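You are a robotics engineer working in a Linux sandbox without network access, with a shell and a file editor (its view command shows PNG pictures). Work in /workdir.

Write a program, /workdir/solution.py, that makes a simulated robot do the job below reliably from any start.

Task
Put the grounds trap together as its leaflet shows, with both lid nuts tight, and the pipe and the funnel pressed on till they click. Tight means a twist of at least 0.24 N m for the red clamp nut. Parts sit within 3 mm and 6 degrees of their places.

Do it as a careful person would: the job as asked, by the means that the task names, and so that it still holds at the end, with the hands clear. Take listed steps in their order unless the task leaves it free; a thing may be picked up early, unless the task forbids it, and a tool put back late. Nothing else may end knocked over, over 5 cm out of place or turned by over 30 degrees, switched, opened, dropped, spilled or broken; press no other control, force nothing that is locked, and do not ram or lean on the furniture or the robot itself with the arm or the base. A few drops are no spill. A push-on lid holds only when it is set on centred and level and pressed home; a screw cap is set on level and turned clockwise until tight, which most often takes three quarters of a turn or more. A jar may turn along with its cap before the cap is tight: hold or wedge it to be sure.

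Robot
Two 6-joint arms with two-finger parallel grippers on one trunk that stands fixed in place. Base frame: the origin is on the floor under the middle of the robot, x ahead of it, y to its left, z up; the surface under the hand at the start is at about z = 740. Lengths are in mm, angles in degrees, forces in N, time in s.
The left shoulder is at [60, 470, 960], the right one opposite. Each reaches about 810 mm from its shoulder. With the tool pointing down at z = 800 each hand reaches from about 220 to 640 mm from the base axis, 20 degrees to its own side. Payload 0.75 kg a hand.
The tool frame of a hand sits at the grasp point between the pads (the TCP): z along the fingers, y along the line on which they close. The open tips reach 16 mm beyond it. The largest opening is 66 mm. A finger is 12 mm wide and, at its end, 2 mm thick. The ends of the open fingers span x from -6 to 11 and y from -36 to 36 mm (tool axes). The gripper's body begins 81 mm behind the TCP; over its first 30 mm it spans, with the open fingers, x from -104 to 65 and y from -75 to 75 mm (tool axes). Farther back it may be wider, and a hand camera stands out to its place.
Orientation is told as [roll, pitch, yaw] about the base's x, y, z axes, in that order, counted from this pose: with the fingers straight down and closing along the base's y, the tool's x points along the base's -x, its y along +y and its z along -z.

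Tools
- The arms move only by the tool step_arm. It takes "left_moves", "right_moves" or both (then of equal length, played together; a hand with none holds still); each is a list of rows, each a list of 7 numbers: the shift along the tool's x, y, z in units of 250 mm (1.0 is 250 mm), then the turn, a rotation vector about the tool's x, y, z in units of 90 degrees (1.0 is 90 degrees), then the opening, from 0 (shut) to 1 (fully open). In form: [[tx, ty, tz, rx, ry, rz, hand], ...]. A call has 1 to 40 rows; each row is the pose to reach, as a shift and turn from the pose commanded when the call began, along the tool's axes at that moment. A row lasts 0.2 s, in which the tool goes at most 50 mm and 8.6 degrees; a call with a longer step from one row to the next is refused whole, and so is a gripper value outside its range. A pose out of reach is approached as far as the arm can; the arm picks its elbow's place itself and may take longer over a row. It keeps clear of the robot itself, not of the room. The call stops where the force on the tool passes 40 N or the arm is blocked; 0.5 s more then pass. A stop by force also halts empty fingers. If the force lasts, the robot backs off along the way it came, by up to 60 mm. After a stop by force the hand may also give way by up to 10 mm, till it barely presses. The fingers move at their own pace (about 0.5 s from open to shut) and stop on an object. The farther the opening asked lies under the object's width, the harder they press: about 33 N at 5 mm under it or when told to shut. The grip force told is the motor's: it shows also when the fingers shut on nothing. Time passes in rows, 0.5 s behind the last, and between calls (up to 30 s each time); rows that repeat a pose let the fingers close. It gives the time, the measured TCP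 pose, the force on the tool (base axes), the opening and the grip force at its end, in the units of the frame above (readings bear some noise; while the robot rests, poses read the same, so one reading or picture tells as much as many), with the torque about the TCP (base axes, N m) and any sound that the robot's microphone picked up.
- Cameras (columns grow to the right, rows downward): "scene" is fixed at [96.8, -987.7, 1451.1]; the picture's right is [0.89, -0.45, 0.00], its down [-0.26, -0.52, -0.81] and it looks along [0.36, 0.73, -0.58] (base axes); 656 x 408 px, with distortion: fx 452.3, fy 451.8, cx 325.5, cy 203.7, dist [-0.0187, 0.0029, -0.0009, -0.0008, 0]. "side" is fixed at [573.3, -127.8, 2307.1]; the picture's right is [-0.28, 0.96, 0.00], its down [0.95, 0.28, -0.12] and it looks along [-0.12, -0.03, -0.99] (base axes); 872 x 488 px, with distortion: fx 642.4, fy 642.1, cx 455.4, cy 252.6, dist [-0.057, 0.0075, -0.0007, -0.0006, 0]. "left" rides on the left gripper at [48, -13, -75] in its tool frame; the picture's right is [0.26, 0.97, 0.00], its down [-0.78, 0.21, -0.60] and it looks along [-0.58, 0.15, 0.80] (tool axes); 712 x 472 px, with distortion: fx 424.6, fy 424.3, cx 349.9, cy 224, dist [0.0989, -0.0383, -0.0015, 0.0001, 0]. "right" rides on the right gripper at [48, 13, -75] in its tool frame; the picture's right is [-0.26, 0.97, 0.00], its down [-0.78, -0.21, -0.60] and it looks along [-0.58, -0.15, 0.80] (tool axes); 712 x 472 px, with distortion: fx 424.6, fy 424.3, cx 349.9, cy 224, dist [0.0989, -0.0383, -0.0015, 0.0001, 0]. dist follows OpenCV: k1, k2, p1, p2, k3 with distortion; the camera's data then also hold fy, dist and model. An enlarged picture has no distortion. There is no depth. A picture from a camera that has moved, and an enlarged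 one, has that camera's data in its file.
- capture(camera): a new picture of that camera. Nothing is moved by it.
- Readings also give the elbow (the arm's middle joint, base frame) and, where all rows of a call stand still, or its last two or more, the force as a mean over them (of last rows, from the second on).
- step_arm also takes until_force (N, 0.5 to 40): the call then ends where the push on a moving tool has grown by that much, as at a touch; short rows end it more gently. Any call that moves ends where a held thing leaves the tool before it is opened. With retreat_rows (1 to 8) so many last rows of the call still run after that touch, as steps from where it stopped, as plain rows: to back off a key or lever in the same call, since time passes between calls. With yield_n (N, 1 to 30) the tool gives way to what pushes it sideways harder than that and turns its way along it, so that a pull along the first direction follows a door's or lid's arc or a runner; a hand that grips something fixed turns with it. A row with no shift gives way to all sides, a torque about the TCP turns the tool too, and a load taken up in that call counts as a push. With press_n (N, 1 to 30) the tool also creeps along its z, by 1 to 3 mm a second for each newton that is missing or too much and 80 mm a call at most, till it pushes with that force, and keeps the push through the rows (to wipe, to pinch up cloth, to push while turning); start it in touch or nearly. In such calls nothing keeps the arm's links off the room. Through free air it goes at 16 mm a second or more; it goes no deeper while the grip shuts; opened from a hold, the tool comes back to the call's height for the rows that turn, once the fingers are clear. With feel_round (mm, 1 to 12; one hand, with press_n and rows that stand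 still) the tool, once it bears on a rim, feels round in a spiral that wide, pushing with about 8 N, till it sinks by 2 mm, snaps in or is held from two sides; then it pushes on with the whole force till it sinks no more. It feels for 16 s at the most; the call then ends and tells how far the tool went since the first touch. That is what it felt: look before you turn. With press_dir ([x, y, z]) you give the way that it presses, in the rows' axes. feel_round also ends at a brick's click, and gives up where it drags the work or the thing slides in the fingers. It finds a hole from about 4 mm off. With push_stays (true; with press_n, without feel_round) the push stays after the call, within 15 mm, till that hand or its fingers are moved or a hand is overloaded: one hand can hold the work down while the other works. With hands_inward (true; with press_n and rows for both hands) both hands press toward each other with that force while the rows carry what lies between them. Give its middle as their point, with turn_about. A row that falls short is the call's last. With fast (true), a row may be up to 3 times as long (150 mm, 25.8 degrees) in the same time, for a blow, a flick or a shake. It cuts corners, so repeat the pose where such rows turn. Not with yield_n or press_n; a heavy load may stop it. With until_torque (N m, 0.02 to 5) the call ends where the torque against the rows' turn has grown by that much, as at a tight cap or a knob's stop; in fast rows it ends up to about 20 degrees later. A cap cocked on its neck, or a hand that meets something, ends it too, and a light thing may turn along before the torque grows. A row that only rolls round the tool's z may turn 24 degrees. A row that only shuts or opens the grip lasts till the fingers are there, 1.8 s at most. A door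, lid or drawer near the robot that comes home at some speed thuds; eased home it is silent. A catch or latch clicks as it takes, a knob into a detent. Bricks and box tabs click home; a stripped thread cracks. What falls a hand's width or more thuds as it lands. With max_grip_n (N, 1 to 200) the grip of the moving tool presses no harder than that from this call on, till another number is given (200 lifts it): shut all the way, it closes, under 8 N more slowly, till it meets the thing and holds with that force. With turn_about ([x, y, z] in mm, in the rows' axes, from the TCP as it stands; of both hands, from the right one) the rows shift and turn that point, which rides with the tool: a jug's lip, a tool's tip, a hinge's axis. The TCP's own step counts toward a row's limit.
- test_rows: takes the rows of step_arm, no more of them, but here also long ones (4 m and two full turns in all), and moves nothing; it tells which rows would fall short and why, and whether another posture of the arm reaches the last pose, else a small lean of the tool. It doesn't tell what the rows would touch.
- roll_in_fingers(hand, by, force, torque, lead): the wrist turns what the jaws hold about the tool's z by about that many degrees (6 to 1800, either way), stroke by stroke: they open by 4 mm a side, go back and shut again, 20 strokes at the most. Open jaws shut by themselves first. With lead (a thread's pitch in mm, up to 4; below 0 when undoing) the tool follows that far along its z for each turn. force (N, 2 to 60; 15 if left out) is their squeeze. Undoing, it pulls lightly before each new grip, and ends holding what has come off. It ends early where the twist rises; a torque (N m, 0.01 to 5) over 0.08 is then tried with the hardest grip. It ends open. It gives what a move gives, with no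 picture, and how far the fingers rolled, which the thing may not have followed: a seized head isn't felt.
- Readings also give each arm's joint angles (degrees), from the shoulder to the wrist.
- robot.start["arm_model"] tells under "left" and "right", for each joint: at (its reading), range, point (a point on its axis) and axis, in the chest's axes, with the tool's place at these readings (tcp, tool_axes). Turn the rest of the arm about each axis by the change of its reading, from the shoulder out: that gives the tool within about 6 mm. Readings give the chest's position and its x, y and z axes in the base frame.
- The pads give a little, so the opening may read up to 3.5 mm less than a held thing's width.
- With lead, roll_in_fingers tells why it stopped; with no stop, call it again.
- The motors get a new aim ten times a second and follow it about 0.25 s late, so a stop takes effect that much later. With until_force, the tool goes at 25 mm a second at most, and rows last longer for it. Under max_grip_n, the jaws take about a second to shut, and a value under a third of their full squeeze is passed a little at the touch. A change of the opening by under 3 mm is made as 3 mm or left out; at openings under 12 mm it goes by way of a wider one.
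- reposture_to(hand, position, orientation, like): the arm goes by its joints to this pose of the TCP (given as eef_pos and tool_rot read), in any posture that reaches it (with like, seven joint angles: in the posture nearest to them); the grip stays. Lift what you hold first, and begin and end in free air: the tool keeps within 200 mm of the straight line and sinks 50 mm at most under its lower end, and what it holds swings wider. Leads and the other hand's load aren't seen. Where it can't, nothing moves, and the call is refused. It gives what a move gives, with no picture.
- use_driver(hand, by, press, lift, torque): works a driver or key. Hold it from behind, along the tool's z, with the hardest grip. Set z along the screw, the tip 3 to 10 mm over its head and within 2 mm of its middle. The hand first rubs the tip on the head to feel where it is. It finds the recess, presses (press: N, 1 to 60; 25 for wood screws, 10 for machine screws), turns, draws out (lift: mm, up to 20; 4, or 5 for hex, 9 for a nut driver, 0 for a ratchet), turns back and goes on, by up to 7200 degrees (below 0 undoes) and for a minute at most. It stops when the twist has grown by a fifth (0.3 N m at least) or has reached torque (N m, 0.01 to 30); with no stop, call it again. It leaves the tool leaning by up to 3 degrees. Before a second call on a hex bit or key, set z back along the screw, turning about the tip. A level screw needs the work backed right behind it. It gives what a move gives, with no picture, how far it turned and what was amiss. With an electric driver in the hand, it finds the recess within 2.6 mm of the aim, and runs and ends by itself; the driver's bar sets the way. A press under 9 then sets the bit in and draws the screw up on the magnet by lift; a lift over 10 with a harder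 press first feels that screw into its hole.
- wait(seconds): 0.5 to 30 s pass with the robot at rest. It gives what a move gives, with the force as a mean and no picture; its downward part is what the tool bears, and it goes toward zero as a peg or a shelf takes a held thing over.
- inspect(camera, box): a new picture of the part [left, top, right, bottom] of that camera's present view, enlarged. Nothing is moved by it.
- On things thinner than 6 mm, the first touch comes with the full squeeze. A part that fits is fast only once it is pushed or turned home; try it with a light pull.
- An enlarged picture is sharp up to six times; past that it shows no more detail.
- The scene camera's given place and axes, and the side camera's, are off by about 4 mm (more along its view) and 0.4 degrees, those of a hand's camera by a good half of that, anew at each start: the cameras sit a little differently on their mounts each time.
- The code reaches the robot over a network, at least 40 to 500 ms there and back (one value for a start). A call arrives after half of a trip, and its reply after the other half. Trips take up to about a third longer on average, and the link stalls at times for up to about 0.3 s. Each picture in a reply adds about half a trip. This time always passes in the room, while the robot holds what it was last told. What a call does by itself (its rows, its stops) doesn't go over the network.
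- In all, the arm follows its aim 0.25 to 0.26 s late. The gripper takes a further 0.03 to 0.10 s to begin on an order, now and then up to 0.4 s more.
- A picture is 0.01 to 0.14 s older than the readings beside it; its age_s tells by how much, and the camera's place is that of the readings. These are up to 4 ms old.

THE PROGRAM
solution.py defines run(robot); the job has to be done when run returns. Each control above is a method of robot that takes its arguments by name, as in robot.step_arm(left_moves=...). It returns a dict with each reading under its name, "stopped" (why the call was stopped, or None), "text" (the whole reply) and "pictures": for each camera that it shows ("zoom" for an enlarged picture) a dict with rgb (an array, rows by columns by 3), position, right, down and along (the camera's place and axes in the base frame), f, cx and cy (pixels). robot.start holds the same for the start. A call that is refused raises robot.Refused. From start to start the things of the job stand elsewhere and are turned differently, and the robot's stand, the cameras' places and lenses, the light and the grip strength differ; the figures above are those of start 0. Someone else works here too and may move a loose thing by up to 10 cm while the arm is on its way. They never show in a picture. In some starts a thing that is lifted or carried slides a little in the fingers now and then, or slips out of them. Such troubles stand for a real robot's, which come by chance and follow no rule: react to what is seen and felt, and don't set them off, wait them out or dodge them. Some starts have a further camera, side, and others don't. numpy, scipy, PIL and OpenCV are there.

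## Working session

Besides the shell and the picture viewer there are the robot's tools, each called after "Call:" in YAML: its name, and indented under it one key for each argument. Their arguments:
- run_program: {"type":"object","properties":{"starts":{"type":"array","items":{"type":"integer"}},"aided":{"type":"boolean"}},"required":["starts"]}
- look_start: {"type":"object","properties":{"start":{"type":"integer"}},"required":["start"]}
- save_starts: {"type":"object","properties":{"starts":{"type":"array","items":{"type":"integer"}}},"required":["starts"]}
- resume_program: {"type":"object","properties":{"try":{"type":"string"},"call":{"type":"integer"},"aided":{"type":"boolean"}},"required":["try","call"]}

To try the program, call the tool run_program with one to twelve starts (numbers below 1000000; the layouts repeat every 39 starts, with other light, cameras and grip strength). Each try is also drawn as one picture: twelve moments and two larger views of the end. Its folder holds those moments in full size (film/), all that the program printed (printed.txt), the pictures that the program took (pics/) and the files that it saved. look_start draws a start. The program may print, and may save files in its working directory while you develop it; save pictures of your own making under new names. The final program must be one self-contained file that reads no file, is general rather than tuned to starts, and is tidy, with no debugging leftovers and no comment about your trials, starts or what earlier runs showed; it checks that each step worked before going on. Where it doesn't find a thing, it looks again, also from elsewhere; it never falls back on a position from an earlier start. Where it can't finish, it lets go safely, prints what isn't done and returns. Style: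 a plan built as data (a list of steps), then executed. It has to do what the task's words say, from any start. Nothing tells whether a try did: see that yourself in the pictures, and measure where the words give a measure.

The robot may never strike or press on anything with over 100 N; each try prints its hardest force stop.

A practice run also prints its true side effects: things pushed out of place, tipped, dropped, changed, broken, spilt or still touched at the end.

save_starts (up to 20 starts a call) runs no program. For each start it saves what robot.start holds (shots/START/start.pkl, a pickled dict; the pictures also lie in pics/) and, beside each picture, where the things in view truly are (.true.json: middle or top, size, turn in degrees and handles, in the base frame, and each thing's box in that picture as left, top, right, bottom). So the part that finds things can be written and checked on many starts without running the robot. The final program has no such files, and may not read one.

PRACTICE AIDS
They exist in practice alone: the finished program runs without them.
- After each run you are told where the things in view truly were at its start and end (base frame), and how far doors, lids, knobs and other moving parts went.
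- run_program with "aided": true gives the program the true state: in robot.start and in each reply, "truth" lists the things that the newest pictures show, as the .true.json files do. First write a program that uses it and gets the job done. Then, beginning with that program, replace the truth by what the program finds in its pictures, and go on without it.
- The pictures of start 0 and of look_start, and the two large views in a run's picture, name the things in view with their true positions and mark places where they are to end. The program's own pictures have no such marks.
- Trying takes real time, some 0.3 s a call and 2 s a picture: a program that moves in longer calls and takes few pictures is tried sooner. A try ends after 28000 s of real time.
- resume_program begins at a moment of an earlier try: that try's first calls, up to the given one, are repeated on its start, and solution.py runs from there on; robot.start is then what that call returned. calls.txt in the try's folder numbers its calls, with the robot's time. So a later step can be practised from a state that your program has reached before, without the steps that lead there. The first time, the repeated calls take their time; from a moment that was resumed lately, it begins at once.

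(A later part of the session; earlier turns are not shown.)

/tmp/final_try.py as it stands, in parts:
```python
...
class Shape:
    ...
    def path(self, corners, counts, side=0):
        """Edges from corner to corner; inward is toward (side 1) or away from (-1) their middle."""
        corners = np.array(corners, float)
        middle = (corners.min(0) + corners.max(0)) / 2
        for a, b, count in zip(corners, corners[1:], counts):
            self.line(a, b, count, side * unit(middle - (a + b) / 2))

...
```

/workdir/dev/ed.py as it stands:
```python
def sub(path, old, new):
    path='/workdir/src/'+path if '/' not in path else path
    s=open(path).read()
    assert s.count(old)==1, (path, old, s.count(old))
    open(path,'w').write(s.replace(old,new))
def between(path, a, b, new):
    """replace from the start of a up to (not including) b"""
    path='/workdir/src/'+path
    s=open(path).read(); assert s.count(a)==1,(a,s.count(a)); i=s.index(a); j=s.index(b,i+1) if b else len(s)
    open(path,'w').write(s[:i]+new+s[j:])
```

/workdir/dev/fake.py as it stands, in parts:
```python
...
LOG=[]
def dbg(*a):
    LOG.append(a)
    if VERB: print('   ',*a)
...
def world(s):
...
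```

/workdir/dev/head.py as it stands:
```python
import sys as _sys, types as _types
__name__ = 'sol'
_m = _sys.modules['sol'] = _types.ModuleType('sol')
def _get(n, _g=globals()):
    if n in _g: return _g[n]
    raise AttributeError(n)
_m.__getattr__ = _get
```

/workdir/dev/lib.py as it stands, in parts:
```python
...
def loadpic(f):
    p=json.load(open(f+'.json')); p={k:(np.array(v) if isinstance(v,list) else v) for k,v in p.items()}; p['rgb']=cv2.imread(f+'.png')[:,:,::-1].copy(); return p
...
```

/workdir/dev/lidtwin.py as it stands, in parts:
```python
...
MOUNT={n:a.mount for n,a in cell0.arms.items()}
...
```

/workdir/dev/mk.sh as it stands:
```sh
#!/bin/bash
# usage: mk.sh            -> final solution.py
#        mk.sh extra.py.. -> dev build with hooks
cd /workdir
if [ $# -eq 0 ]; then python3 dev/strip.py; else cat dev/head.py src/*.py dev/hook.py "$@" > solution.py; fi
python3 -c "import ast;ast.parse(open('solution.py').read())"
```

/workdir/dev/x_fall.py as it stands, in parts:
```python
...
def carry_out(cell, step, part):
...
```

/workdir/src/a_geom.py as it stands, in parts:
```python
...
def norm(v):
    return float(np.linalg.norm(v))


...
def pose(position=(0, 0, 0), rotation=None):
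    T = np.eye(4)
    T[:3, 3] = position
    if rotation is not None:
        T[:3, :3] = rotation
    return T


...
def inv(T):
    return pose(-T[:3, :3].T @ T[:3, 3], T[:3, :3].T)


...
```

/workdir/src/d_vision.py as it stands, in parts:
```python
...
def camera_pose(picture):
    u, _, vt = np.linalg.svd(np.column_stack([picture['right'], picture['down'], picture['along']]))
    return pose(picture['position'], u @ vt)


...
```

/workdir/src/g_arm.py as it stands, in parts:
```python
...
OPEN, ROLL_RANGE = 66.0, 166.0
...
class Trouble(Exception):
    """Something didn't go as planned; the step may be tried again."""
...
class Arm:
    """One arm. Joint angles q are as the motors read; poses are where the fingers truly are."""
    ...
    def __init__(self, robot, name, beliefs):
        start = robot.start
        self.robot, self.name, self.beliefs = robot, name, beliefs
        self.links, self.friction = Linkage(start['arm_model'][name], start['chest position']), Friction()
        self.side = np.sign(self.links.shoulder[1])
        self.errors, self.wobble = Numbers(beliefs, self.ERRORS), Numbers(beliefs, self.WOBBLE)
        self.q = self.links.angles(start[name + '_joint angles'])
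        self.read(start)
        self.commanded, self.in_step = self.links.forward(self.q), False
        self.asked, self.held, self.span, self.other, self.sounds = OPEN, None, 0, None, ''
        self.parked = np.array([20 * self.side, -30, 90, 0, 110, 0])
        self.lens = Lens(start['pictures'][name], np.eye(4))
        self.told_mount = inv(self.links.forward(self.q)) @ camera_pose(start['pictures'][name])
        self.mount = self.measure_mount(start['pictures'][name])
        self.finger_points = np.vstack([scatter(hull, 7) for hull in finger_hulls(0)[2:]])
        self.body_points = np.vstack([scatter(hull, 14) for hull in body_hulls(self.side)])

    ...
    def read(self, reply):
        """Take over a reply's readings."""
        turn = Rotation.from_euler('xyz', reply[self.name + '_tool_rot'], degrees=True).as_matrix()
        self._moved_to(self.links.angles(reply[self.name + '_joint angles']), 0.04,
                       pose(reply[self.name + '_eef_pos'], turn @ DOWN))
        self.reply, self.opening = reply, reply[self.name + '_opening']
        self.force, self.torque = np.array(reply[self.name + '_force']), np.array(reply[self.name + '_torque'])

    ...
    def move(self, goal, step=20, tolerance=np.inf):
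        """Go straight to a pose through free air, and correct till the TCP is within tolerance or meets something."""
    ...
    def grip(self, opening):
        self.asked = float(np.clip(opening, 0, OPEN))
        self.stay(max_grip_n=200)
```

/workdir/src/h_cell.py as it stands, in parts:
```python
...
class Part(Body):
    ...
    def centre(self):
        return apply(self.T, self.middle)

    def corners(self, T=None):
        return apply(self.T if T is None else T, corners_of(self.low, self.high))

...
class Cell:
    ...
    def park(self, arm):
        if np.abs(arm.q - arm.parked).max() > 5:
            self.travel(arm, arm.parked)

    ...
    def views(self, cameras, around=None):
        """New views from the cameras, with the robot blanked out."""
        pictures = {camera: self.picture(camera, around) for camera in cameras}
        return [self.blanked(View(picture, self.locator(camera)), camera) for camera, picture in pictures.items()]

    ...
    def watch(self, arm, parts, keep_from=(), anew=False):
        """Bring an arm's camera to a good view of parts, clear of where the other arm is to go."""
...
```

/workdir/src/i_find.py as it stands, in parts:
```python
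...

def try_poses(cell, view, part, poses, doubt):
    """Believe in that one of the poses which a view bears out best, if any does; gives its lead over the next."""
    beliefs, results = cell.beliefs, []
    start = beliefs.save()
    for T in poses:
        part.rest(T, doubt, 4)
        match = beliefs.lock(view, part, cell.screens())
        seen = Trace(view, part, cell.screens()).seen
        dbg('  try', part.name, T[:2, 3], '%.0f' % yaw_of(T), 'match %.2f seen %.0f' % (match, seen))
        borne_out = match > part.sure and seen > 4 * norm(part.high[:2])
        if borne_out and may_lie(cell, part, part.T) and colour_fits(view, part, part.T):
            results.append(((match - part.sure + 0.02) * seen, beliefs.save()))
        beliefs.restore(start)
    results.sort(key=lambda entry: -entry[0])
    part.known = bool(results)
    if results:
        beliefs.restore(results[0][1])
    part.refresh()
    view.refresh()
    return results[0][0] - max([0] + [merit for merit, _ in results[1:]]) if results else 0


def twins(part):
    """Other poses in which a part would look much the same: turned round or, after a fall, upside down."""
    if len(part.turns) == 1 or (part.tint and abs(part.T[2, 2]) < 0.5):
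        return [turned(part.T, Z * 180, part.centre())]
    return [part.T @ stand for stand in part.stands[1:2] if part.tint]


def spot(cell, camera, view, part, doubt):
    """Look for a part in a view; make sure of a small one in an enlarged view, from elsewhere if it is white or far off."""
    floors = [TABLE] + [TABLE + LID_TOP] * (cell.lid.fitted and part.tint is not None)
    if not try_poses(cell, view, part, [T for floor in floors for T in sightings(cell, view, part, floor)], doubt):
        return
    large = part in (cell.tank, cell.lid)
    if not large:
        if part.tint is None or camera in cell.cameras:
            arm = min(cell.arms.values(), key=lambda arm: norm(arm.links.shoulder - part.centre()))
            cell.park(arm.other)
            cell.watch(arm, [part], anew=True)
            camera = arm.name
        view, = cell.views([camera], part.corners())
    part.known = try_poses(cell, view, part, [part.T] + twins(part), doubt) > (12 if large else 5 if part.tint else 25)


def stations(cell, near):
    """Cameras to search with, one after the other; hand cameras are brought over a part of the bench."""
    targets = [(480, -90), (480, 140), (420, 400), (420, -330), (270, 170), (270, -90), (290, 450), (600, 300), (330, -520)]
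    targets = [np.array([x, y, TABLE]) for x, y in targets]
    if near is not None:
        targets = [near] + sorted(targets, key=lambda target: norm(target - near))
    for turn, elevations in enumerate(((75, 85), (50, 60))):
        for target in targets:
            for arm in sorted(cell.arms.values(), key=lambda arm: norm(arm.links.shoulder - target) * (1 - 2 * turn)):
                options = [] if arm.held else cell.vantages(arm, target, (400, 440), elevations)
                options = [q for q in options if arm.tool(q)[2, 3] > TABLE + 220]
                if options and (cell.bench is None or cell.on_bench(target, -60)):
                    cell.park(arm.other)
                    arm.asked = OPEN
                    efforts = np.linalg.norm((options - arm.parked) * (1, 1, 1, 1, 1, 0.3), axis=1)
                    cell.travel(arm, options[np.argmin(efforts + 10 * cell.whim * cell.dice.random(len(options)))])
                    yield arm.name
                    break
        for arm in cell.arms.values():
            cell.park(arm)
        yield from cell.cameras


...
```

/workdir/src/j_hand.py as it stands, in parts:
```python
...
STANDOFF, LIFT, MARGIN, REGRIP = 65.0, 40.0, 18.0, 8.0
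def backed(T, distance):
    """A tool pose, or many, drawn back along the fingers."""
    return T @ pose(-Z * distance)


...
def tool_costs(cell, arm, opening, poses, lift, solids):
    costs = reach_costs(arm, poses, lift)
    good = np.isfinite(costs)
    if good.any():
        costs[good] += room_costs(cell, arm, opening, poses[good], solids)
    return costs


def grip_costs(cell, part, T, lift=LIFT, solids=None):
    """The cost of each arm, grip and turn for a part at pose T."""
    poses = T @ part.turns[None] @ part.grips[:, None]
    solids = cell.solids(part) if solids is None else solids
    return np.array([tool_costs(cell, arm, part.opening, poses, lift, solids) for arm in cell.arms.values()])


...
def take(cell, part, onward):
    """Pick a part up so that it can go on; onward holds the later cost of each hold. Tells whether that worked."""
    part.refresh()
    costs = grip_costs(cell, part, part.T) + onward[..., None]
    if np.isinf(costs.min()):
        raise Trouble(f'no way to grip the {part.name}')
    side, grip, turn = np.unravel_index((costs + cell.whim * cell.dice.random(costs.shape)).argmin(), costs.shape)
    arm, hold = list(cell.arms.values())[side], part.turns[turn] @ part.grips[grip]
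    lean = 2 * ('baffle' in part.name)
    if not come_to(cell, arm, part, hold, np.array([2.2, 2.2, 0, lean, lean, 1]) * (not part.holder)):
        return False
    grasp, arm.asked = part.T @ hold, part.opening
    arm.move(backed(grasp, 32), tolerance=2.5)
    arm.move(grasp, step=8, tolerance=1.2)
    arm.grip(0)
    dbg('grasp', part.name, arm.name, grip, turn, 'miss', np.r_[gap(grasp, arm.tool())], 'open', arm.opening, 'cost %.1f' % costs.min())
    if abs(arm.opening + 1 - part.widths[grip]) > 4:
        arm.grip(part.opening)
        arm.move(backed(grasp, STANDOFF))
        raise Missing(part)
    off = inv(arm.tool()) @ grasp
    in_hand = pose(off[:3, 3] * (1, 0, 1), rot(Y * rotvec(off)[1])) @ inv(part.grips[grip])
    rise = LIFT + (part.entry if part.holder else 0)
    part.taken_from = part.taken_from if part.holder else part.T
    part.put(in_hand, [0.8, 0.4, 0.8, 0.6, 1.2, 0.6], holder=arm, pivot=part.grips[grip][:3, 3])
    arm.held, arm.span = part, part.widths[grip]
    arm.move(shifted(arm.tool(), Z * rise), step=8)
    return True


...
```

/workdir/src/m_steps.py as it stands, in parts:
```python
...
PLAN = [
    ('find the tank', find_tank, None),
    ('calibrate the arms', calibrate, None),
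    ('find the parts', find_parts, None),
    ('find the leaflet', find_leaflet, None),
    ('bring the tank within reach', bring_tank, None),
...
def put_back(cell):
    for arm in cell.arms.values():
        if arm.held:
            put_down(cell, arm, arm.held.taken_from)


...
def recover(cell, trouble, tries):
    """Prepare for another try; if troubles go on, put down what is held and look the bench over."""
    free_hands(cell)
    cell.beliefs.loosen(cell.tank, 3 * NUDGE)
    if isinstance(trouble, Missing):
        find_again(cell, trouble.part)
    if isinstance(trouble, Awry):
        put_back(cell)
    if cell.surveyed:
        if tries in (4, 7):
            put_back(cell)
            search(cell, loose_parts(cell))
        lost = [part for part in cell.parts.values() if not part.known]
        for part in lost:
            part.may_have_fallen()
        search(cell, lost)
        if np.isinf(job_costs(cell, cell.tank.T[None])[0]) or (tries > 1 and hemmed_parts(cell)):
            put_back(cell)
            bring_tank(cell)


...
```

```bash
cd /workdir; cat > /tmp/e.py <<'EOF'
import sys; sys.path.insert(0,'dev')
from ed import *
sub('i_find.py','''def try_poses(cell, view, part, poses, doubt):
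    """Believe in that one of the poses which a view bears out best, if any does; gives its lead over the next."""
''','''def try_poses(cell, view, part, poses, doubt, least=4):
    """Believe in that one of the poses which a view bears out best, if any does; gives its lead over the next.

    A pose counts only if the edges that it shows are at least so many times as long as the part's radius.
    """
''')
sub('i_find.py','seen > 4 * norm(part.high[:2])','seen > least * norm(part.high[:2])')
between('i_find.py',"    large = part in (cell.tank, cell.lid)\n","def stations(cell, near):",'''    if part in (cell.tank, cell.lid):
        part.known = try_poses(cell, view, part, [part.T] + twins(part), doubt, least=1) > 12
        return
    if part.tint is None or camera in cell.cameras:
        arm = min(cell.arms.values(), key=lambda arm: norm(arm.links.shoulder - part.centre()))
        cell.park(arm.other)
        cell.watch(arm, [part], anew=True)
        camera = arm.name
    view, = cell.views([camera], part.corners())
    part.known = try_poses(cell, view, part, [part.T] + twins(part), doubt) > (5 if part.tint else 25)


''')
sub('g_arm.py',"        self.asked, self.held, self.span, self.other, self.sounds = OPEN, None, 0, None, ''\n",
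 "        self.asked, self.held, self.span, self.other, self.sounds = OPEN, None, 0, None, ''\n        self.unreached = []\n")
sub('j_hand.py','''def grip_costs(cell, part, T, lift=LIFT, solids=None):''','''def ruled_out(arm, poses):
    """Infinite costs for tool poses like those which the arm has twice been stopped short of."""
    stops = sum((np.linalg.norm(poses[..., :3, 3] - T[:3, 3], axis=-1) < 10) & (poses[..., :3, 2] @ T[:3, 2] > 0.99)
                for T in arm.unreached)
    return np.where(stops > 1, np.inf, 0)


def grip_costs(cell, part, T, lift=LIFT, solids=None):''')
sub('j_hand.py','''    return np.array([tool_costs(cell, arm, part.opening, poses, lift, solids) for arm in cell.arms.values()])
''','''    return np.array([tool_costs(cell, arm, part.opening, poses, lift, solids) + ruled_out(arm, poses)
                     for arm in cell.arms.values()])
''')
sub('j_hand.py','''    arm.move(backed(grasp, 32), tolerance=2.5)
    arm.move(grasp, step=8, tolerance=1.2)
    arm.grip(0)
    dbg('grasp',''','''    try:
        arm.move(backed(grasp, 32), tolerance=2.5)
        arm.move(grasp, step=8, tolerance=1.2)
    except Trouble:
        arm.unreached.append(grasp)
        raise
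    arm.grip(0)
    dbg('grasp',''')
sub('m_steps.py','''        if tries in (4, 7):
            put_back(cell)
''','''        if tries in (4, 7):
            for arm in cell.arms.values():
                arm.unreached.clear()
            put_back(cell)
''')
EOF
python3 /tmp/e.py; sed -n 70,140p dev/fake.py; grep -n "def hemmed_parts" -A12 src/*.py | cut -d- -f3-; sed -n 100,114p src/g_arm.py
```

```text
_clear=clear_way
def clear_way(cell,way):
    WAY[:]=list(way); return _clear(cell,way)
def plot(cell,tag):
    im=np.full((640,1500,3),255,np.uint8); f=lambda p:np.rint(np.c_[(800-p[:,1]),(760-p[:,0])]).astype(np.int32)
    for b in cell.fixtures.values(): cv2.polylines(im,[f(apply(b.T,corners_of(b.low,b.high)[[0,2,6,4]]))],True,(128,128,128),2)
    cv2.polylines(im,[f(apply(cell.bench,corners_of((*BENCH[0],0),(*BENCH[1],0))[[0,2,6,4]]))],True,(0,128,128),2)
    for p in cell.known():
        for u in f(apply(p.T,p.points)): cv2.circle(im,tuple(u),3,(0,0,200) if 'nut' in p.name else (200,0,0) if p.name=='funnel' else (0,0,0),-1)
    for T in WAY[::3]+WAY[-1:]: cv2.polylines(im,[f(apply(T,corners_of((-140,-85,0),(140,85,0))[[0,2,6,4]]))],True,(0,180,0),2)
    cv2.putText(im,tag,(10,50),0,1.8,(0,0,255),3); return cv2.resize(im,None,fx=.3,fy=.3,interpolation=cv2.INTER_AREA)
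if _name=='__main__':
  ims=[]
  for s in [int(a) for a in sys.argv[1:] if a.isdigit()]:
    CELL=cell=world(s); N.update(rows=0,calls=0,pics=0,take=0,slide=0,worst=99); t0=time.process_time(); LOG.clear(); res='ok'; ims.append(plot(cell,str(s)))
    try:
        for row in PLAN[4:]:
            if VERB: print(row[0],'%.0fs'%(time.process_time()-t0))
            globals()[row[1].__name__](cell,*[cell.parts[row[2]]] if row[2] else [])
            if row[1].__name__=='bring_tank': ims.append(plot(cell,str(s))); tk=N['take']
    except Trouble as e:
        res='FAIL %s: %s'%(row[0],e)
        if VERB: traceback.print_exc()
        if len(ims)%2: ims.append(plot(cell,str(s))); tk=-1
    print(s,res,'rows %d'%N['rows'],'calls %d pics %d takes %d (clear %d) slides %d arms %.0f %s cpu %.0f'%(N['calls'],N['pics'],N['take'],tk,N['slide'],N['worst'],N['where'],time.process_time()-t0),cell.tank.T[:2,3].round(),round(yaw_of(cell.tank.T)),N.get('moved',''),'maxcost %.0f'%max([float(l[-1].split()[1]) for l in LOG if l[0]=='grasp']+[0]),flush=True)
  cv2.imwrite(f'/workdir/v/plan{s}.png',ims[-1])
src/j_hand.py:249:def hemmed_parts(cell):
    """The loose parts that no hand could take even if the other loose ones were gone."""
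    loose = loose_parts(cell)
    return [part for part in loose if np.isinf(grip_costs(cell, part, part.T, solids=cell.solids(*loose)).min())]


def make_room(cell, part):
    """Move aside a loose part that lies close to another, as if the tank were to come there; tells if there was one."""
    here = [flat(*part.centre()[:2], TABLE, 90)]
    return any(other is not part and room_for_tank(np.array(here), apply(other.T, other.points)).min() == 0
               and move_on(cell, other, seat_costs(cell, other), here)
               for other in sorted(loose_parts(cell), key=lambda other: norm(other.centre() - part.centre())))

    STIFFNESS = np.array([2.5, 4.5, 5.5, 1.1, 2.8, 0.3])  # N m for a degree

    def __init__(self, robot, name, beliefs):
        start = robot.start
        self.robot, self.name, self.beliefs = robot, name, beliefs
        self.links, self.friction = Linkage(start['arm_model'][name], start['chest position']), Friction()
        self.side = np.sign(self.links.shoulder[1])
        self.errors, self.wobble = Numbers(beliefs, self.ERRORS), Numbers(beliefs, self.WOBBLE)
        self.q = self.links.angles(start[name + '_joint angles'])
        self.read(start)
        self.commanded, self.in_step = self.links.forward(self.q), False
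        self.asked, self.held, self.span, self.other, self.sounds = OPEN, None, 0, None, ''
        self.unreached = []
        self.parked = np.array([20 * self.side, -30, 90, 0, 110, 0])
        self.lens = Lens(start['pictures'][name], np.eye(4))
```

```bash
cd /workdir; cat > dev/fakebar.py <<'EOF'
import sys
src=open('/workdir/dev/fake.py').read()
head,main=src.split("if _name=='__main__':")
exec(head)
_move=Arm.move
def move(self,goal,step=20,tolerance=np.inf):
    if tolerance==1.2 and goal[0,3]<216 and goal[2,3]<775 and goal[2,2]<-0.995:
        print('   refused',goal[:3,3]); raise Trouble('stopped: out of reach')
    return _move(self,goal,step,tolerance)
Arm.move=move
search=lambda *a,**k:None
CELL=cell=world(21); cell.surveyed=True; t0=time.process_time()
for title,step,part in PLAN[4:]:
    ok=carry_out(cell,globals()[step.__name__],part); print(title,ok,'%.0f'%(time.process_time()-t0),flush=True)
    if not ok: break
for l in LOG:
    if l[0] in('grasp','stopover','TROUBLE') and ('nut' in str(l[1]) or l[0]=='TROUBLE'): print(*[str(x)[:400] for x in l])
EOF
export OMP_NUM_THREADS=1 OPENBLAS_NUM_THREADS=1
(timeout 280 python3 dev/fake.py 3 > /tmp/f3.txt 2>&1 &); timeout 280 python3 dev/fakebar.py 2>&1 | cut -c1-200 | tail -40; cat /tmp/f3.txt
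```

```text
bring the tank within reach True 45
press the standpipe on True 47
slide the white baffle in True 48
slide the orange baffle in True 49
set the basket in True 50
put the lid on True 51
tighten the first nut True 51
tighten the second nut True 53
press the funnel on True 54
take the hands away True 54
stopover first nut [274.  227.  747.7] (array([450. , 610. , 747.7]), array([0., 0., 1.]))
grasp first nut left 0 22 miss [-0.  0. -0.  0.  0.  0.] open 32 cost 4.8
stopover second nut [207.  297.  747.7] (array([225. , 285. , 747.7]), array([0., 0., 1.]))
grasp second nut left 1 10 miss [ 0. -0.  0. -0. -0. -0.] open 32 cost 9.6
grasp first nut left 0 8 miss [ 0.  0.  0.  0.  0. -0.] open 32 cost 7.7
grasp second nut left 0 0 miss [-0.  0.  0.  0.  0. -0.] open 32 cost 12.4
3 ok rows 2161 calls 202 pics 72 takes 12 (clear 4) slides 4 arms 30 come_to cpu 50 [331.  71.] -94  maxcost 22
```

```bash
cd /workdir; cat > /tmp/q.py <<'EOF'
exec(open('/workdir/dev/lidtwin.py').read().split("if 'lidtwin' in")[0])
for n in ('430','436','525','574'):
    T=camera_pose(loadpic(f'/workdir/runs/051_start3024/pics/{n}_left'))@inv(MOUNT['left']); print(n,(T@pose(Z*65))[:3,3],T[:3,2],T[:3,0])
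EOF
timeout 60 python3 /tmp/q.py; sed -i 's/goal\[0,3\]<216/goal[0,3]<232/' dev/fakebar.py; OMP_NUM_THREADS=1 timeout 280 python3 dev/fakebar.py 2>&1 | cut -c1-200 | tail -40; grep -n "def stopover" -A42 src/j_hand.py | cut -d- -f2-
```

```text
430 [205.09 300.3  757.25] [-0.03 -0.02 -1.  ] [ 0.99  0.11 -0.03]
436 [204.62 300.51 757.08] [-0.04 -0.01 -1.  ] [ 0.99  0.11 -0.04]
525 [202.66 300.17 758.33] [-0.04 -0.02 -1.  ] [ 0.99  0.11 -0.04]
574 [204.05 300.21 757.51] [-0.04 -0.01 -1.  ] [ 0.99  0.11 -0.04]
bring the tank within reach True 48
press the standpipe on True 50
slide the white baffle in True 51
slide the orange baffle in True 52
set the basket in True 53
put the lid on True 54
tighten the first nut True 55
   refused [225.  285.  757.5]
stopped: out of reach
   refused [225.  285.  757.5]
stopped: out of reach
tighten the second nut True 71
press the funnel on True 72
take the hands away True 72
stopover first nut [274.  227.  747.7] (array([450. , 610. , 747.7]), array([0., 0., 1.]))
grasp first nut left 0 22 miss [-0.  0. -0.  0.  0.  0.] open 32 cost 4.8
stopover second nut [207.  297.  747.7] (array([225. , 285. , 747.7]), array([0., 0., 1.]))
grasp second nut left 1 10 miss [ 0. -0.  0. -0. -0. -0.] open 32 cost 9.6
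grasp first nut left 0 8 miss [ 0.  0.  0.  0.  0. -0.] open 32 cost 7.7
TROUBLE Trouble('stopped: out of reach') 
TROUBLE Trouble('stopped: out of reach') 
stopover second nut [225.  285.  747.7] (array([325. , 335. , 747.7]), array([0., 0., 1.]))
grasp second nut left 1 0 miss [ 0. -0.  0. -0. -0. -0.] open 32 cost 8.6
grasp second nut left 0 16 miss [-0.  0.  0.  0.  0.  0.] open 32 cost 9.9
199:def stopover(cell, part, now, goal, way=()):
    """The spot on the table that is next on the best way from the holds of now to those of goal, and its costs.

    If the tank is to slide along a way, the part has to rest once where it is clear of that.
    """
    slid = cell.trap_at(way[-1]) if len(way) else []
    spots, room = free_spots(cell, part, way)
    clear = room > MARGIN + 6
    far = (np.linalg.norm(spots[:, :3, 3] - part.T[:3, 3], axis=1) / 200 + np.clip(7 - room / 12, 0, 5))[:, None, None]
    costs, checked = rough_costs(cell, part, spots) + 3.5, set()
    for _ in range(200 if clear.any() else 0):
        rest = (costs + regripped(goal, costs[clear])).min((1, 2))
        aside = (costs + rest[:, None, None])[clear].min(0) + REGRIP
        rest = np.where(clear, rest, (costs + regripped(aside, costs)).min((1, 2)))
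        totals = (now + costs + far).min((1, 2)) + rest
        best = totals.argmin()
        if np.isinf(totals[best]):
            break
        if best in checked:
            return spots[best], costs[best]
        costs[best] = grip_costs(cell, part, spots[best], solids=cell.solids(part) + slid * int(clear[best])).min(2)
        checked.add(best)
    return None


def pair_nuts(cell, tank):
    """Give each nut the stud on its own side, with the tank at a pose."""
    one, other = cell.parts['first nut'], cell.parts['second nut']
    sides = (one.centre() - other.centre())[1] * (tank @ (one.seats[0] - other.seats[0]))[1, 3]
    if sides < 0 and not one.holder and not other.holder:
        one.seats, other.seats = other.seats, one.seats


def holder_of(cell, part):
    return next((arm for arm in cell.arms.values() if arm.held is part), None)


def move_on(cell, part, goal, way=()):
    """Take a part to its next stopover; tells whether there is one."""
    stop = stopover(cell, part, grip_costs(cell, part, part.T).min(2), goal, way)
    dbg('stopover', part.name, part.centre(), stop and (apply(stop[0], part.middle), stop[0][:3, 2]))
    if stop and take(cell, part, stop[1]):
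        put_down(cell, holder_of(cell, part), stop[0])
```

```bash
cd /workdir; dev/mk.sh; cp solution.py old/final_1130.py; cp -r src old/src_1130; diff old/final_0635.py solution.py; grep -n "dbg\|checkpoint\|truth\|open(" solution.py
```

```text
unused in settles {'cell'}
unused def run
lines 2749 longest 131
982a983
>         self.unreached = []
1755,1756c1756,1760
< def try_poses(cell, view, part, poses, doubt):
<     """Believe in that one of the poses which a view bears out best, if any does; gives its lead over the next."""
---
> def try_poses(cell, view, part, poses, doubt, least=4):
>     """Believe in that one of the poses which a view bears out best, if any does; gives its lead over the next.
> 
>     A pose counts only if the edges that it shows are at least so many times as long as the part's radius.
>     """
1763c1767
<         borne_out = match > part.sure and seen > 4 * norm(part.high[:2])
---
>         borne_out = match > part.sure and seen > least * norm(part.high[:2])
1788,1796c1792,1801
<     large = part in (cell.tank, cell.lid)
<     if not large:
<         if part.tint is None or camera in cell.cameras:
<             arm = min(cell.arms.values(), key=lambda arm: norm(arm.links.shoulder - part.centre()))
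<             cell.park(arm.other)
<             cell.watch(arm, [part], anew=True)
<             camera = arm.name
<         view, = cell.views([camera], part.corners())
<     part.known = try_poses(cell, view, part, [part.T] + twins(part), doubt) > (12 if large else 5 if part.tint else 25)
---
>     if part in (cell.tank, cell.lid):
>         part.known = try_poses(cell, view, part, [part.T] + twins(part), doubt, least=1) > 12
>         return
>     if part.tint is None or camera in cell.cameras:
>         arm = min(cell.arms.values(), key=lambda arm: norm(arm.links.shoulder - part.centre()))
>         cell.park(arm.other)
>         cell.watch(arm, [part], anew=True)
>         camera = arm.name
>     view, = cell.views([camera], part.corners())
>     part.known = try_poses(cell, view, part, [part.T] + twins(part), doubt) > (5 if part.tint else 25)
1889a1895,1901
> def ruled_out(arm, poses):
>     """Infinite costs for tool poses like those which the arm has twice been stopped short of."""
>     stops = sum((np.linalg.norm(poses[..., :3, 3] - T[:3, 3], axis=-1) < 10) & (poses[..., :3, 2] @ T[:3, 2] > 0.99)
>                 for T in arm.unreached)
>     return np.where(stops > 1, np.inf, 0)
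> 
> 
1894c1906,1907
<     return np.array([tool_costs(cell, arm, part.opening, poses, lift, solids) for arm in cell.arms.values()])
---
>     return np.array([tool_costs(cell, arm, part.opening, poses, lift, solids) + ruled_out(arm, poses)
>                      for arm in cell.arms.values()])
1960,1961c1973,1978
<     arm.move(backed(grasp, 32), tolerance=2.5)
<     arm.move(grasp, step=8, tolerance=1.2)
---
>     try:
>         arm.move(backed(grasp, 32), tolerance=2.5)
>         arm.move(grasp, step=8, tolerance=1.2)
>     except Trouble:
>         arm.unreached.append(grasp)
>         raise
2688a2706,2707
>             for arm in cell.arms.values():
>                 arm.unreached.clear()
```

Call:
run_program:
  starts: [3063,3029,3030,3031,3032,3035,3036,3039,3041,3016]

```text
start 3063: the program ran to its end; ended at 1095 s after 445 calls; force stops 0; side effects: none; picture: runs/052_start3063/film.png
truly, at the start (base frame, mm): grounds trap tank middle [479.0, 196.0, 813.0], turned -89.0 degrees; white baffle middle [470.0, 397.0, 811.0], turned -90.0 degrees; orange baffle middle [470.0, 453.0, 811.0], turned -90.0 degrees; strainer basket middle [312.0, 564.0, 780.0], turned 89.0 degrees; trap lid middle [361.0, -233.0, 758.0], turned -105.0 degrees; white standpipe middle [320.0, 375.0, 759.0], turned -159.0 degrees; red clamp nut middle [274.0, 227.0, 748.0], turned 72.0 degrees; red clamp nut middle [207.0, 297.0, 748.0], turned 30.0 degrees; blue inlet funnel middle [322.0, 25.0, 765.0], turned -134.0 degrees; trap leaflet middle [731.0, -74.0, 873.0], turned -82.0 degrees
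truly, at the end (base frame, mm): grounds trap tank middle [306.0, 138.0, 813.0], turned -96.0 degrees; white baffle middle [307.0, 153.0, 806.0], turned 84.0 degrees; orange baffle middle [302.0, 89.0, 807.0], turned -96.0 degrees; strainer basket middle [314.0, 216.0, 820.0], turned -96.0 degrees; trap lid middle [306.0, 137.0, 888.0], turned -95.0 degrees; white standpipe middle [296.0, 40.0, 819.0], turned 70.0 degrees; red clamp nut middle [322.0, 294.0, 883.0], turned -48.0 degrees; red clamp nut middle [290.0, -17.0, 883.0], turned 32.0 degrees; blue inlet funnel middle [314.0, 222.0, 900.0], turned -80.0 degrees
truly, parts that move: brown mailer left lid wing turns from 90 (shut) to 0 (open) degrees: 0 at the start, 0 to 0 on the way, 0 at the end; brown mailer left back ear turns from 90 (shut) to 0 (open) degrees: 0 at the start, 0 to 0 on the way, 0 at the end; brown mailer left inner wall turns from 90 (shut) to 0 (open) degrees: 0 at the start, 0 to 0 on the way, 0 at the end; brown mailer left wall top turns from 90 (shut) to 0 (open) degrees: 0 at the start, 0 to 0 on the way, 0 at the end; brown mailer left outer wall turns from 90 (shut) to 0 (open) degrees: -0 at the start, -0 to -0 on the way, -0 at the end; brown mailer left front ear turns from 90 (shut) to 0 (open) degrees: -0 at the start, -0 to -0 on the way, -0 at the end
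The grounds trap is put together.

start 3029: the program ran to its end; ended at 1011 s after 448 calls; force stops 0; side effects: none; picture: runs/052_start3029/film.png
truly, at the start (base frame, mm): grounds trap tank middle [501.0, -148.0, 813.0], turned -83.0 degrees; white baffle middle [520.0, 147.0, 811.0], turned -90.0 degrees; orange baffle middle [520.0, 203.0, 811.0], turned -90.0 degrees; strainer basket middle [412.0, 302.0, 780.0], turned 87.0 degrees; trap lid middle [427.0, -464.0, 758.0], turned 168.0 degrees; white standpipe middle [683.0, 278.0, 759.0], turned 35.0 degrees; red clamp nut middle [355.0, 157.0, 748.0], turned 127.0 degrees; red clamp nut middle [333.0, -229.0, 748.0], turned -125.0 degrees; blue inlet funnel middle [319.0, -144.0, 765.0], turned -33.0 degrees; trap leaflet middle [767.0, -305.0, 873.0], turned -86.0 degrees
truly, at the end (base frame, mm): grounds trap tank middle [334.0, -18.0, 813.0], turned -91.0 degrees; white baffle middle [334.0, -4.0, 806.0], turned -91.0 degrees; orange baffle middle [334.0, -68.0, 807.0], turned -91.0 degrees; strainer basket middle [335.0, 62.0, 820.0], turned 89.0 degrees; trap lid middle [335.0, -19.0, 888.0], turned -92.0 degrees; white standpipe middle [332.0, -117.0, 819.0], turned 101.0 degrees; red clamp nut middle [338.0, 138.0, 883.0], turned 118.0 degrees; red clamp nut middle [330.0, -174.0, 883.0], turned 149.0 degrees; blue inlet funnel middle [337.0, 66.0, 900.0], turned -155.0 degrees
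truly, parts that move: brown mailer left inner wall turns from 90 (shut) to 0 (open) degrees: 0 at the start, 0 to 0 on the way, 0 at the end; brown mailer left wall top turns from 90 (shut) to 0 (open) degrees: 0 at the start, 0 to 0 on the way, 0 at the end; brown mailer left front ear turns from 90 (shut) to 0 (open) degrees: -0 at the start, -0 to -0 on the way, -0 at the end; brown mailer left outer wall turns from 90 (shut) to 0 (open) degrees: -0 at the start, -0 to -0 on the way, -0 at the end; brown mailer left back ear turns from 90 (shut) to 0 (open) degrees: 0 at the start, 0 to 0 on the way, 0 at the end
The grounds trap is put together.

start 3030: the program ran to its end; ended at 1096 s after 497 calls; force stops 0; side effects: none; picture: runs/052_start3030/film.png
truly, at the start (base frame, mm): grounds trap tank middle [466.0, -63.0, 813.0], turned -91.0 degrees; white baffle middle [470.0, 197.0, 811.0], turned -90.0 degrees; orange baffle middle [470.0, 253.0, 811.0], turned -90.0 degrees; strainer basket middle [577.0, 368.0, 780.0], turned -66.0 degrees; trap lid middle [410.0, -388.0, 758.0], turned -5.0 degrees; white standpipe middle [353.0, 370.0, 759.0], turned 150.0 degrees; red clamp nut middle [254.0, -7.0, 748.0], turned 74.0 degrees; red clamp nut middle [268.0, 91.0, 748.0], turned 103.0 degrees; blue inlet funnel middle [324.0, 168.0, 765.0], turned -134.0 degrees
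truly, at the end (base frame, mm): grounds trap tank middle [345.0, -11.0, 813.0], turned -134.0 degrees; white baffle middle [355.0, 0.0, 806.0], turned -134.0 degrees; orange baffle middle [310.0, -47.0, 807.0], turned -134.0 degrees; strainer basket middle [401.0, 46.0, 820.0], turned 46.0 degrees; trap lid middle [344.0, -11.0, 888.0], turned -134.0 degrees; white standpipe middle [276.0, -82.0, 819.0], turned 29.0 degrees; red clamp nut middle [236.0, -123.0, 883.0], turned 110.0 degrees; red clamp nut middle [453.0, 101.0, 883.0], turned -12.0 degrees; blue inlet funnel middle [403.0, 51.0, 900.0], turned 167.0 degrees
truly, parts that move: brown mailer left inner wall turns from 90 (shut) to 0 (open) degrees: 0 at the start, 0 to 0 on the way, 0 at the end; brown mailer left wall top turns from 90 (shut) to 0 (open) degrees: 0 at the start, 0 to 0 on the way, 0 at the end
the standpipe did not click
the basket sits 2.7 mm off its place
The grounds trap is put together.

start 3031: the program ran to its end; ended at 1215 s after 525 calls; force stops 0; side effects: none; picture: runs/052_start3031/film.png
truly, at the start (base frame, mm): grounds trap tank middle [429.0, 82.0, 813.0], turned -102.0 degrees; white baffle middle [470.0, 297.0, 811.0], turned -90.0 degrees; orange baffle middle [470.0, 353.0, 811.0], turned -90.0 degrees; strainer basket middle [502.0, 473.0, 780.0], turned -90.0 degrees; trap lid middle [391.0, -270.0, 758.0], turned -156.0 degrees; white standpipe middle [342.0, 322.0, 759.0], turned -117.0 degrees; red clamp nut middle [250.0, 250.0, 748.0], turned 43.0 degrees; red clamp nut middle [223.0, 5.0, 748.0], turned 146.0 degrees; blue inlet funnel middle [259.0, 172.0, 765.0], turned 97.0 degrees
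truly, at the end (base frame, mm): grounds trap tank middle [356.0, 37.0, 813.0], turned -127.0 degrees; white baffle middle [365.0, 49.0, 806.0], turned -127.0 degrees; orange baffle middle [325.0, -3.0, 807.0], turned -127.0 degrees; strainer basket middle [403.0, 102.0, 820.0], turned -127.0 degrees; trap lid middle [356.0, 37.0, 888.0], turned -127.0 degrees; white standpipe middle [296.0, -41.0, 819.0], turned 51.0 degrees; red clamp nut middle [450.0, 162.0, 883.0], turned -171.0 degrees; red clamp nut middle [261.0, -87.0, 883.0], turned -155.0 degrees; blue inlet funnel middle [408.0, 105.0, 900.0], turned 13.0 degrees
truly, parts that move: brown mailer left inner wall turns from 90 (shut) to 0 (open) degrees: 0 at the start, 0 to 0 on the way, 0 at the end; brown mailer left wall top turns from 90 (shut) to 0 (open) degrees: 0 at the start, 0 to 0 on the way, 0 at the end
the basket is not where it was
the basket sits 3.3 mm off its place
the first nut has tipped in the fingers
The grounds trap is put together.

start 3032: the program ran to its end; ended at 1141 s after 449 calls; force stops 0; side effects: none; picture: runs/052_start3032/film.png
truly, at the start (base frame, mm): grounds trap tank middle [571.0, 125.0, 813.0], turned -2.0 degrees; white baffle middle [470.0, 297.0, 811.0], turned -90.0 degrees; orange baffle middle [470.0, 354.0, 811.0], turned -90.0 degrees; strainer basket middle [481.0, 458.0, 780.0], turned -69.0 degrees; trap lid middle [395.0, -283.0, 758.0], turned 0.0 degrees; white standpipe middle [310.0, 219.0, 759.0], turned -157.0 degrees; red clamp nut middle [253.0, 311.0, 748.0], turned -33.0 degrees; red clamp nut middle [310.0, -56.0, 748.0], turned -14.0 degrees; blue inlet funnel middle [260.0, 27.0, 765.0], turned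 -82.0 degrees
truly, at the end (base frame, mm): grounds trap tank middle [275.0, 95.0, 813.0], turned -89.0 degrees; white baffle middle [275.0, 110.0, 806.0], turned 91.0 degrees; orange baffle middle [276.0, 46.0, 807.0], turned -89.0 degrees; strainer basket middle [274.0, 176.0, 820.0], turned 91.0 degrees; trap lid middle [274.0, 96.0, 888.0], turned -89.0 degrees; white standpipe middle [276.0, -4.0, 819.0], turned 99.0 degrees; red clamp nut middle [274.0, 251.0, 883.0], turned -117.0 degrees; red clamp nut middle [277.0, -61.0, 883.0], turned -69.0 degrees; blue inlet funnel middle [273.0, 181.0, 900.0], turned 108.0 degrees
truly, parts that move: brown mailer left inner wall turns from 90 (shut) to 0 (open) degrees: 0 at the start, 0 to 0 on the way, 0 at the end; brown mailer left wall top turns from 90 (shut) to 0 (open) degrees: 0 at the start, 0 to 0 on the way, 0 at the end
The grounds trap is put together.

start 3035: the program ran to its end; ended at 1192 s after 472 calls; force stops 0; side effects: none; picture: runs/052_start3035/film.png
truly, at the start (base frame, mm): grounds trap tank middle [448.0, 166.0, 813.0], turned -95.0 degrees; white baffle middle [470.0, 397.0, 811.0], turned -90.0 degrees; orange baffle middle [470.0, 453.0, 811.0], turned -90.0 degrees; strainer basket middle [409.0, 557.0, 780.0], turned -111.0 degrees; trap lid middle [381.0, -241.0, 758.0], turned 146.0 degrees; white standpipe middle [287.0, 339.0, 759.0], turned 4.0 degrees; red clamp nut middle [248.0, 425.0, 748.0], turned 57.0 degrees; red clamp nut middle [307.0, 121.0, 748.0], turned 65.0 degrees; blue inlet funnel middle [287.0, 246.0, 765.0], turned 28.0 degrees
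truly, at the end (base frame, mm): grounds trap tank middle [353.0, 108.0, 813.0], turned -124.0 degrees; white baffle middle [362.0, 120.0, 806.0], turned -124.0 degrees; orange baffle middle [326.0, 66.0, 807.0], turned 56.0 degrees; strainer basket middle [397.0, 172.0, 820.0], turned 56.0 degrees; trap lid middle [354.0, 109.0, 888.0], turned -124.0 degrees; white standpipe middle [298.0, 26.0, 819.0], turned 41.0 degrees; red clamp nut middle [440.0, 237.0, 883.0], turned 133.0 degrees; red clamp nut middle [266.0, -22.0, 883.0], turned 118.0 degrees; blue inlet funnel middle [402.0, 179.0, 900.0], turned -21.0 degrees
truly, parts that move: brown mailer left inner wall turns from 90 (shut) to 0 (open) degrees: 0 at the start, 0 to 0 on the way, 0 at the end; brown mailer left lid wing turns from 90 (shut) to 0 (open) degrees: 0 at the start, 0 to 0 on the way, 0 at the end; brown mailer left wall top turns from 90 (shut) to 0 (open) degrees: 0 at the start, 0 to 0 on the way, 0 at the end; brown mailer left outer wall turns from 90 (shut) to 0 (open) degrees: -0 at the start, -0 to -0 on the way, -0 at the end; brown mailer left back ear turns from 90 (shut) to 0 (open) degrees: 0 at the start, 0 to 0 on the way, 0 at the end; brown mailer left front ear turns from 90 (shut) to 0 (open) degrees: -0 at the start, -0 to -0 on the way, -0 at the end
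the standpipe did not click
The grounds trap is put together.

start 3036: the program ran to its end; ended at 1228 s after 455 calls; force stops 0; side effects: none; picture: runs/052_start3036/film.png
truly, at the start (base frame, mm): grounds trap tank middle [431.0, -79.0, 813.0], turned -97.0 degrees; white baffle middle [470.0, 147.0, 811.0], turned -90.0 degrees; orange baffle middle [470.0, 204.0, 811.0], turned -90.0 degrees; strainer basket middle [506.0, 312.0, 780.0], turned -77.0 degrees; trap lid middle [396.0, -389.0, 758.0], turned 8.0 degrees; white standpipe middle [261.0, -145.0, 759.0], turned 125.0 degrees; red clamp nut middle [255.0, -66.0, 748.0], turned -98.0 degrees; red clamp nut middle [285.0, -228.0, 748.0], turned -55.0 degrees; blue inlet funnel middle [288.0, 328.0, 765.0], turned 93.0 degrees
truly, at the end (base frame, mm): grounds trap tank middle [284.0, -22.0, 813.0], turned -85.0 degrees; white baffle middle [284.0, -7.0, 806.0], turned 95.0 degrees; orange baffle middle [288.0, -72.0, 807.0], turned -85.0 degrees; strainer basket middle [277.0, 59.0, 820.0], turned 95.0 degrees; trap lid middle [283.0, -22.0, 888.0], turned -85.0 degrees; white standpipe middle [292.0, -121.0, 819.0], turned 68.0 degrees; red clamp nut middle [271.0, 134.0, 883.0], turned -89.0 degrees; red clamp nut middle [296.0, -177.0, 883.0], turned 104.0 degrees; blue inlet funnel middle [276.0, 62.0, 900.0], turned 114.0 degrees
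truly, parts that move: brown mailer left inner wall turns from 90 (shut) to 0 (open) degrees: 0 at the start, 0 to 0 on the way, 0 at the end; brown mailer left wall top turns from 90 (shut) to 0 (open) degrees: 0 at the start, 0 to 0 on the way, 0 at the end; brown mailer left outer wall turns from 90 (shut) to 0 (open) degrees: -0 at the start, -0 to -0 on the way, -0 at the end; brown mailer left back ear turns from 90 (shut) to 0 (open) degrees: 0 at the start, 0 to 0 on the way, 0 at the end; brown mailer left front ear turns from 90 (shut) to 0 (open) degrees: -0 at the start, -0 to -0 on the way, -0 at the end
the standpipe is not where it was
the standpipe slipped out of the fingers
the funnel slipped out of the fingers
The grounds trap is put together.

start 3039: the program ran to its end; ended at 1251 s after 523 calls; force stops 0; side effects: none; picture: runs/052_start3039/film.png
truly, at the start (base frame, mm): grounds trap tank middle [503.0, -53.0, 813.0], turned -87.0 degrees; white baffle middle [520.0, 197.0, 811.0], turned -90.0 degrees; orange baffle middle [520.0, 253.0, 811.0], turned -90.0 degrees; strainer basket middle [499.0, 371.0, 780.0], turned -80.0 degrees; trap lid middle [434.0, -374.0, 758.0], turned -4.0 degrees; white standpipe middle [316.0, 141.0, 759.0], turned 41.0 degrees; red clamp nut middle [333.0, -183.0, 748.0], turned 109.0 degrees; red clamp nut middle [306.0, -70.0, 748.0], turned 102.0 degrees; blue inlet funnel middle [347.0, 36.0, 765.0], turned -42.0 degrees
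truly, at the end (base frame, mm): grounds trap tank middle [331.0, 35.0, 813.0], turned -91.0 degrees; white baffle middle [331.0, 49.0, 806.0], turned -91.0 degrees; orange baffle middle [330.0, -16.0, 807.0], turned -91.0 degrees; strainer basket middle [331.0, 115.0, 820.0], turned -91.0 degrees; trap lid middle [331.0, 33.0, 888.0], turned -91.0 degrees; white standpipe middle [329.0, -64.0, 819.0], turned 103.0 degrees; red clamp nut middle [327.0, -121.0, 883.0], turned 126.0 degrees; red clamp nut middle [334.0, 191.0, 883.0], turned -1.0 degrees; blue inlet funnel middle [333.0, 118.0, 900.0], turned -72.0 degrees
truly, parts that move: brown mailer left inner wall turns from 90 (shut) to 0 (open) degrees: 0 at the start, 0 to 0 on the way, 0 at the end; brown mailer left wall top turns from 90 (shut) to 0 (open) degrees: 0 at the start, 0 to 0 on the way, 0 at the end
the standpipe did not click
The grounds trap is put together.

start 3041: the program ran to its end; ended at 1415 s after 568 calls; force stops 0; side effects: none; picture: runs/052_start3041/film.png
truly, at the start (base frame, mm): grounds trap tank middle [516.0, 13.0, 813.0], turned 2.0 degrees; white baffle middle [470.0, 197.0, 811.0], turned -90.0 degrees; orange baffle middle [470.0, 253.0, 811.0], turned -90.0 degrees; strainer basket middle [414.0, 367.0, 780.0], turned 24.0 degrees; trap lid middle [460.0, -356.0, 758.0], turned -80.0 degrees; white standpipe middle [333.0, 179.0, 759.0], turned -143.0 degrees; red clamp nut middle [275.0, 39.0, 748.0], turned -110.0 degrees; red clamp nut middle [343.0, -128.0, 748.0], turned 71.0 degrees; blue inlet funnel middle [256.0, -88.0, 765.0], turned -113.0 degrees
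truly, at the end (base frame, mm): grounds trap tank middle [304.0, 14.0, 813.0], turned 82.0 degrees; white baffle middle [302.0, -1.0, 806.0], turned -97.0 degrees; orange baffle middle [311.0, 63.0, 807.0], turned -98.0 degrees; strainer basket middle [292.0, -64.0, 820.0], turned -97.0 degrees; trap lid middle [303.0, 14.0, 888.0], turned 82.0 degrees; white standpipe middle [317.0, 112.0, 819.0], turned -175.0 degrees; red clamp nut middle [324.0, 169.0, 883.0], turned -99.0 degrees; red clamp nut middle [283.0, -141.0, 883.0], turned 40.0 degrees; blue inlet funnel middle [292.0, -70.0, 900.0], turned 178.0 degrees
truly, parts that move: brown mailer left inner wall turns from 90 (shut) to 0 (open) degrees: 0 at the start, 0 to 0 on the way, 0 at the end; brown mailer left wall top turns from 90 (shut) to 0 (open) degrees: 0 at the start, 0 to 0 on the way, 0 at the end; brown mailer left outer wall turns from 90 (shut) to 0 (open) degrees: -0 at the start, -0 to -0 on the way, -0 at the end; brown mailer left front ear turns from 90 (shut) to 0 (open) degrees: -0 at the start, -0 to -0 on the way, -0 at the end; brown mailer left back ear turns from 90 (shut) to 0 (open) degrees: 0 at the start, 0 to 0 on the way, 0 at the end
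the first nut is not where it was
the standpipe did not click
The grounds trap is put together.

start 3016: the program ran to its end; ended at 1178 s after 510 calls; force stops 0; side effects: none; picture: runs/052_start3016/film.png
truly, at the start (base frame, mm): grounds trap tank middle [474.0, -121.0, 813.0], turned -84.0 degrees; white baffle middle [470.0, 97.0, 811.0], turned -90.0 degrees; orange baffle middle [470.0, 154.0, 811.0], turned -90.0 degrees; strainer basket middle [457.0, 256.0, 780.0], turned -78.0 degrees; trap lid middle [383.0, -488.0, 758.0], turned 27.0 degrees; white standpipe middle [332.0, 100.0, 759.0], turned 6.0 degrees; red clamp nut middle [240.0, -75.0, 748.0], turned 53.0 degrees; red clamp nut middle [287.0, -240.0, 748.0], turned 118.0 degrees; blue inlet funnel middle [253.0, 258.0, 765.0], turned -4.0 degrees
truly, at the end (base frame, mm): grounds trap tank middle [277.0, 11.0, 813.0], turned -91.0 degrees; white baffle middle [276.0, 26.0, 806.0], turned -91.0 degrees; orange baffle middle [276.0, -38.0, 807.0], turned -91.0 degrees; strainer basket middle [278.0, 91.0, 820.0], turned 89.0 degrees; trap lid middle [278.0, 12.0, 888.0], turned -91.0 degrees; white standpipe middle [275.0, -88.0, 819.0], turned -74.0 degrees; red clamp nut middle [278.0, 167.0, 883.0], turned 89.0 degrees; red clamp nut middle [275.0, -145.0, 883.0], turned -167.0 degrees; blue inlet funnel middle [279.0, 97.0, 900.0], turned -20.0 degrees
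truly, parts that move: brown mailer left inner wall turns from 90 (shut) to 0 (open) degrees: 0 at the start, 0 to 0 on the way, 0 at the end; brown mailer left wall top turns from 90 (shut) to 0 (open) degrees: 0 at the start, 0 to 0 on the way, 0 at the end; brown mailer left outer wall turns from 90 (shut) to 0 (open) degrees: -0 at the start, -0 to -0 on the way, -0 at the end; brown mailer left back ear turns from 90 (shut) to 0 (open) degrees: 0 at the start, 0 to 0 on the way, 0 at the end
the standpipe did not click
The grounds trap is put together.
```

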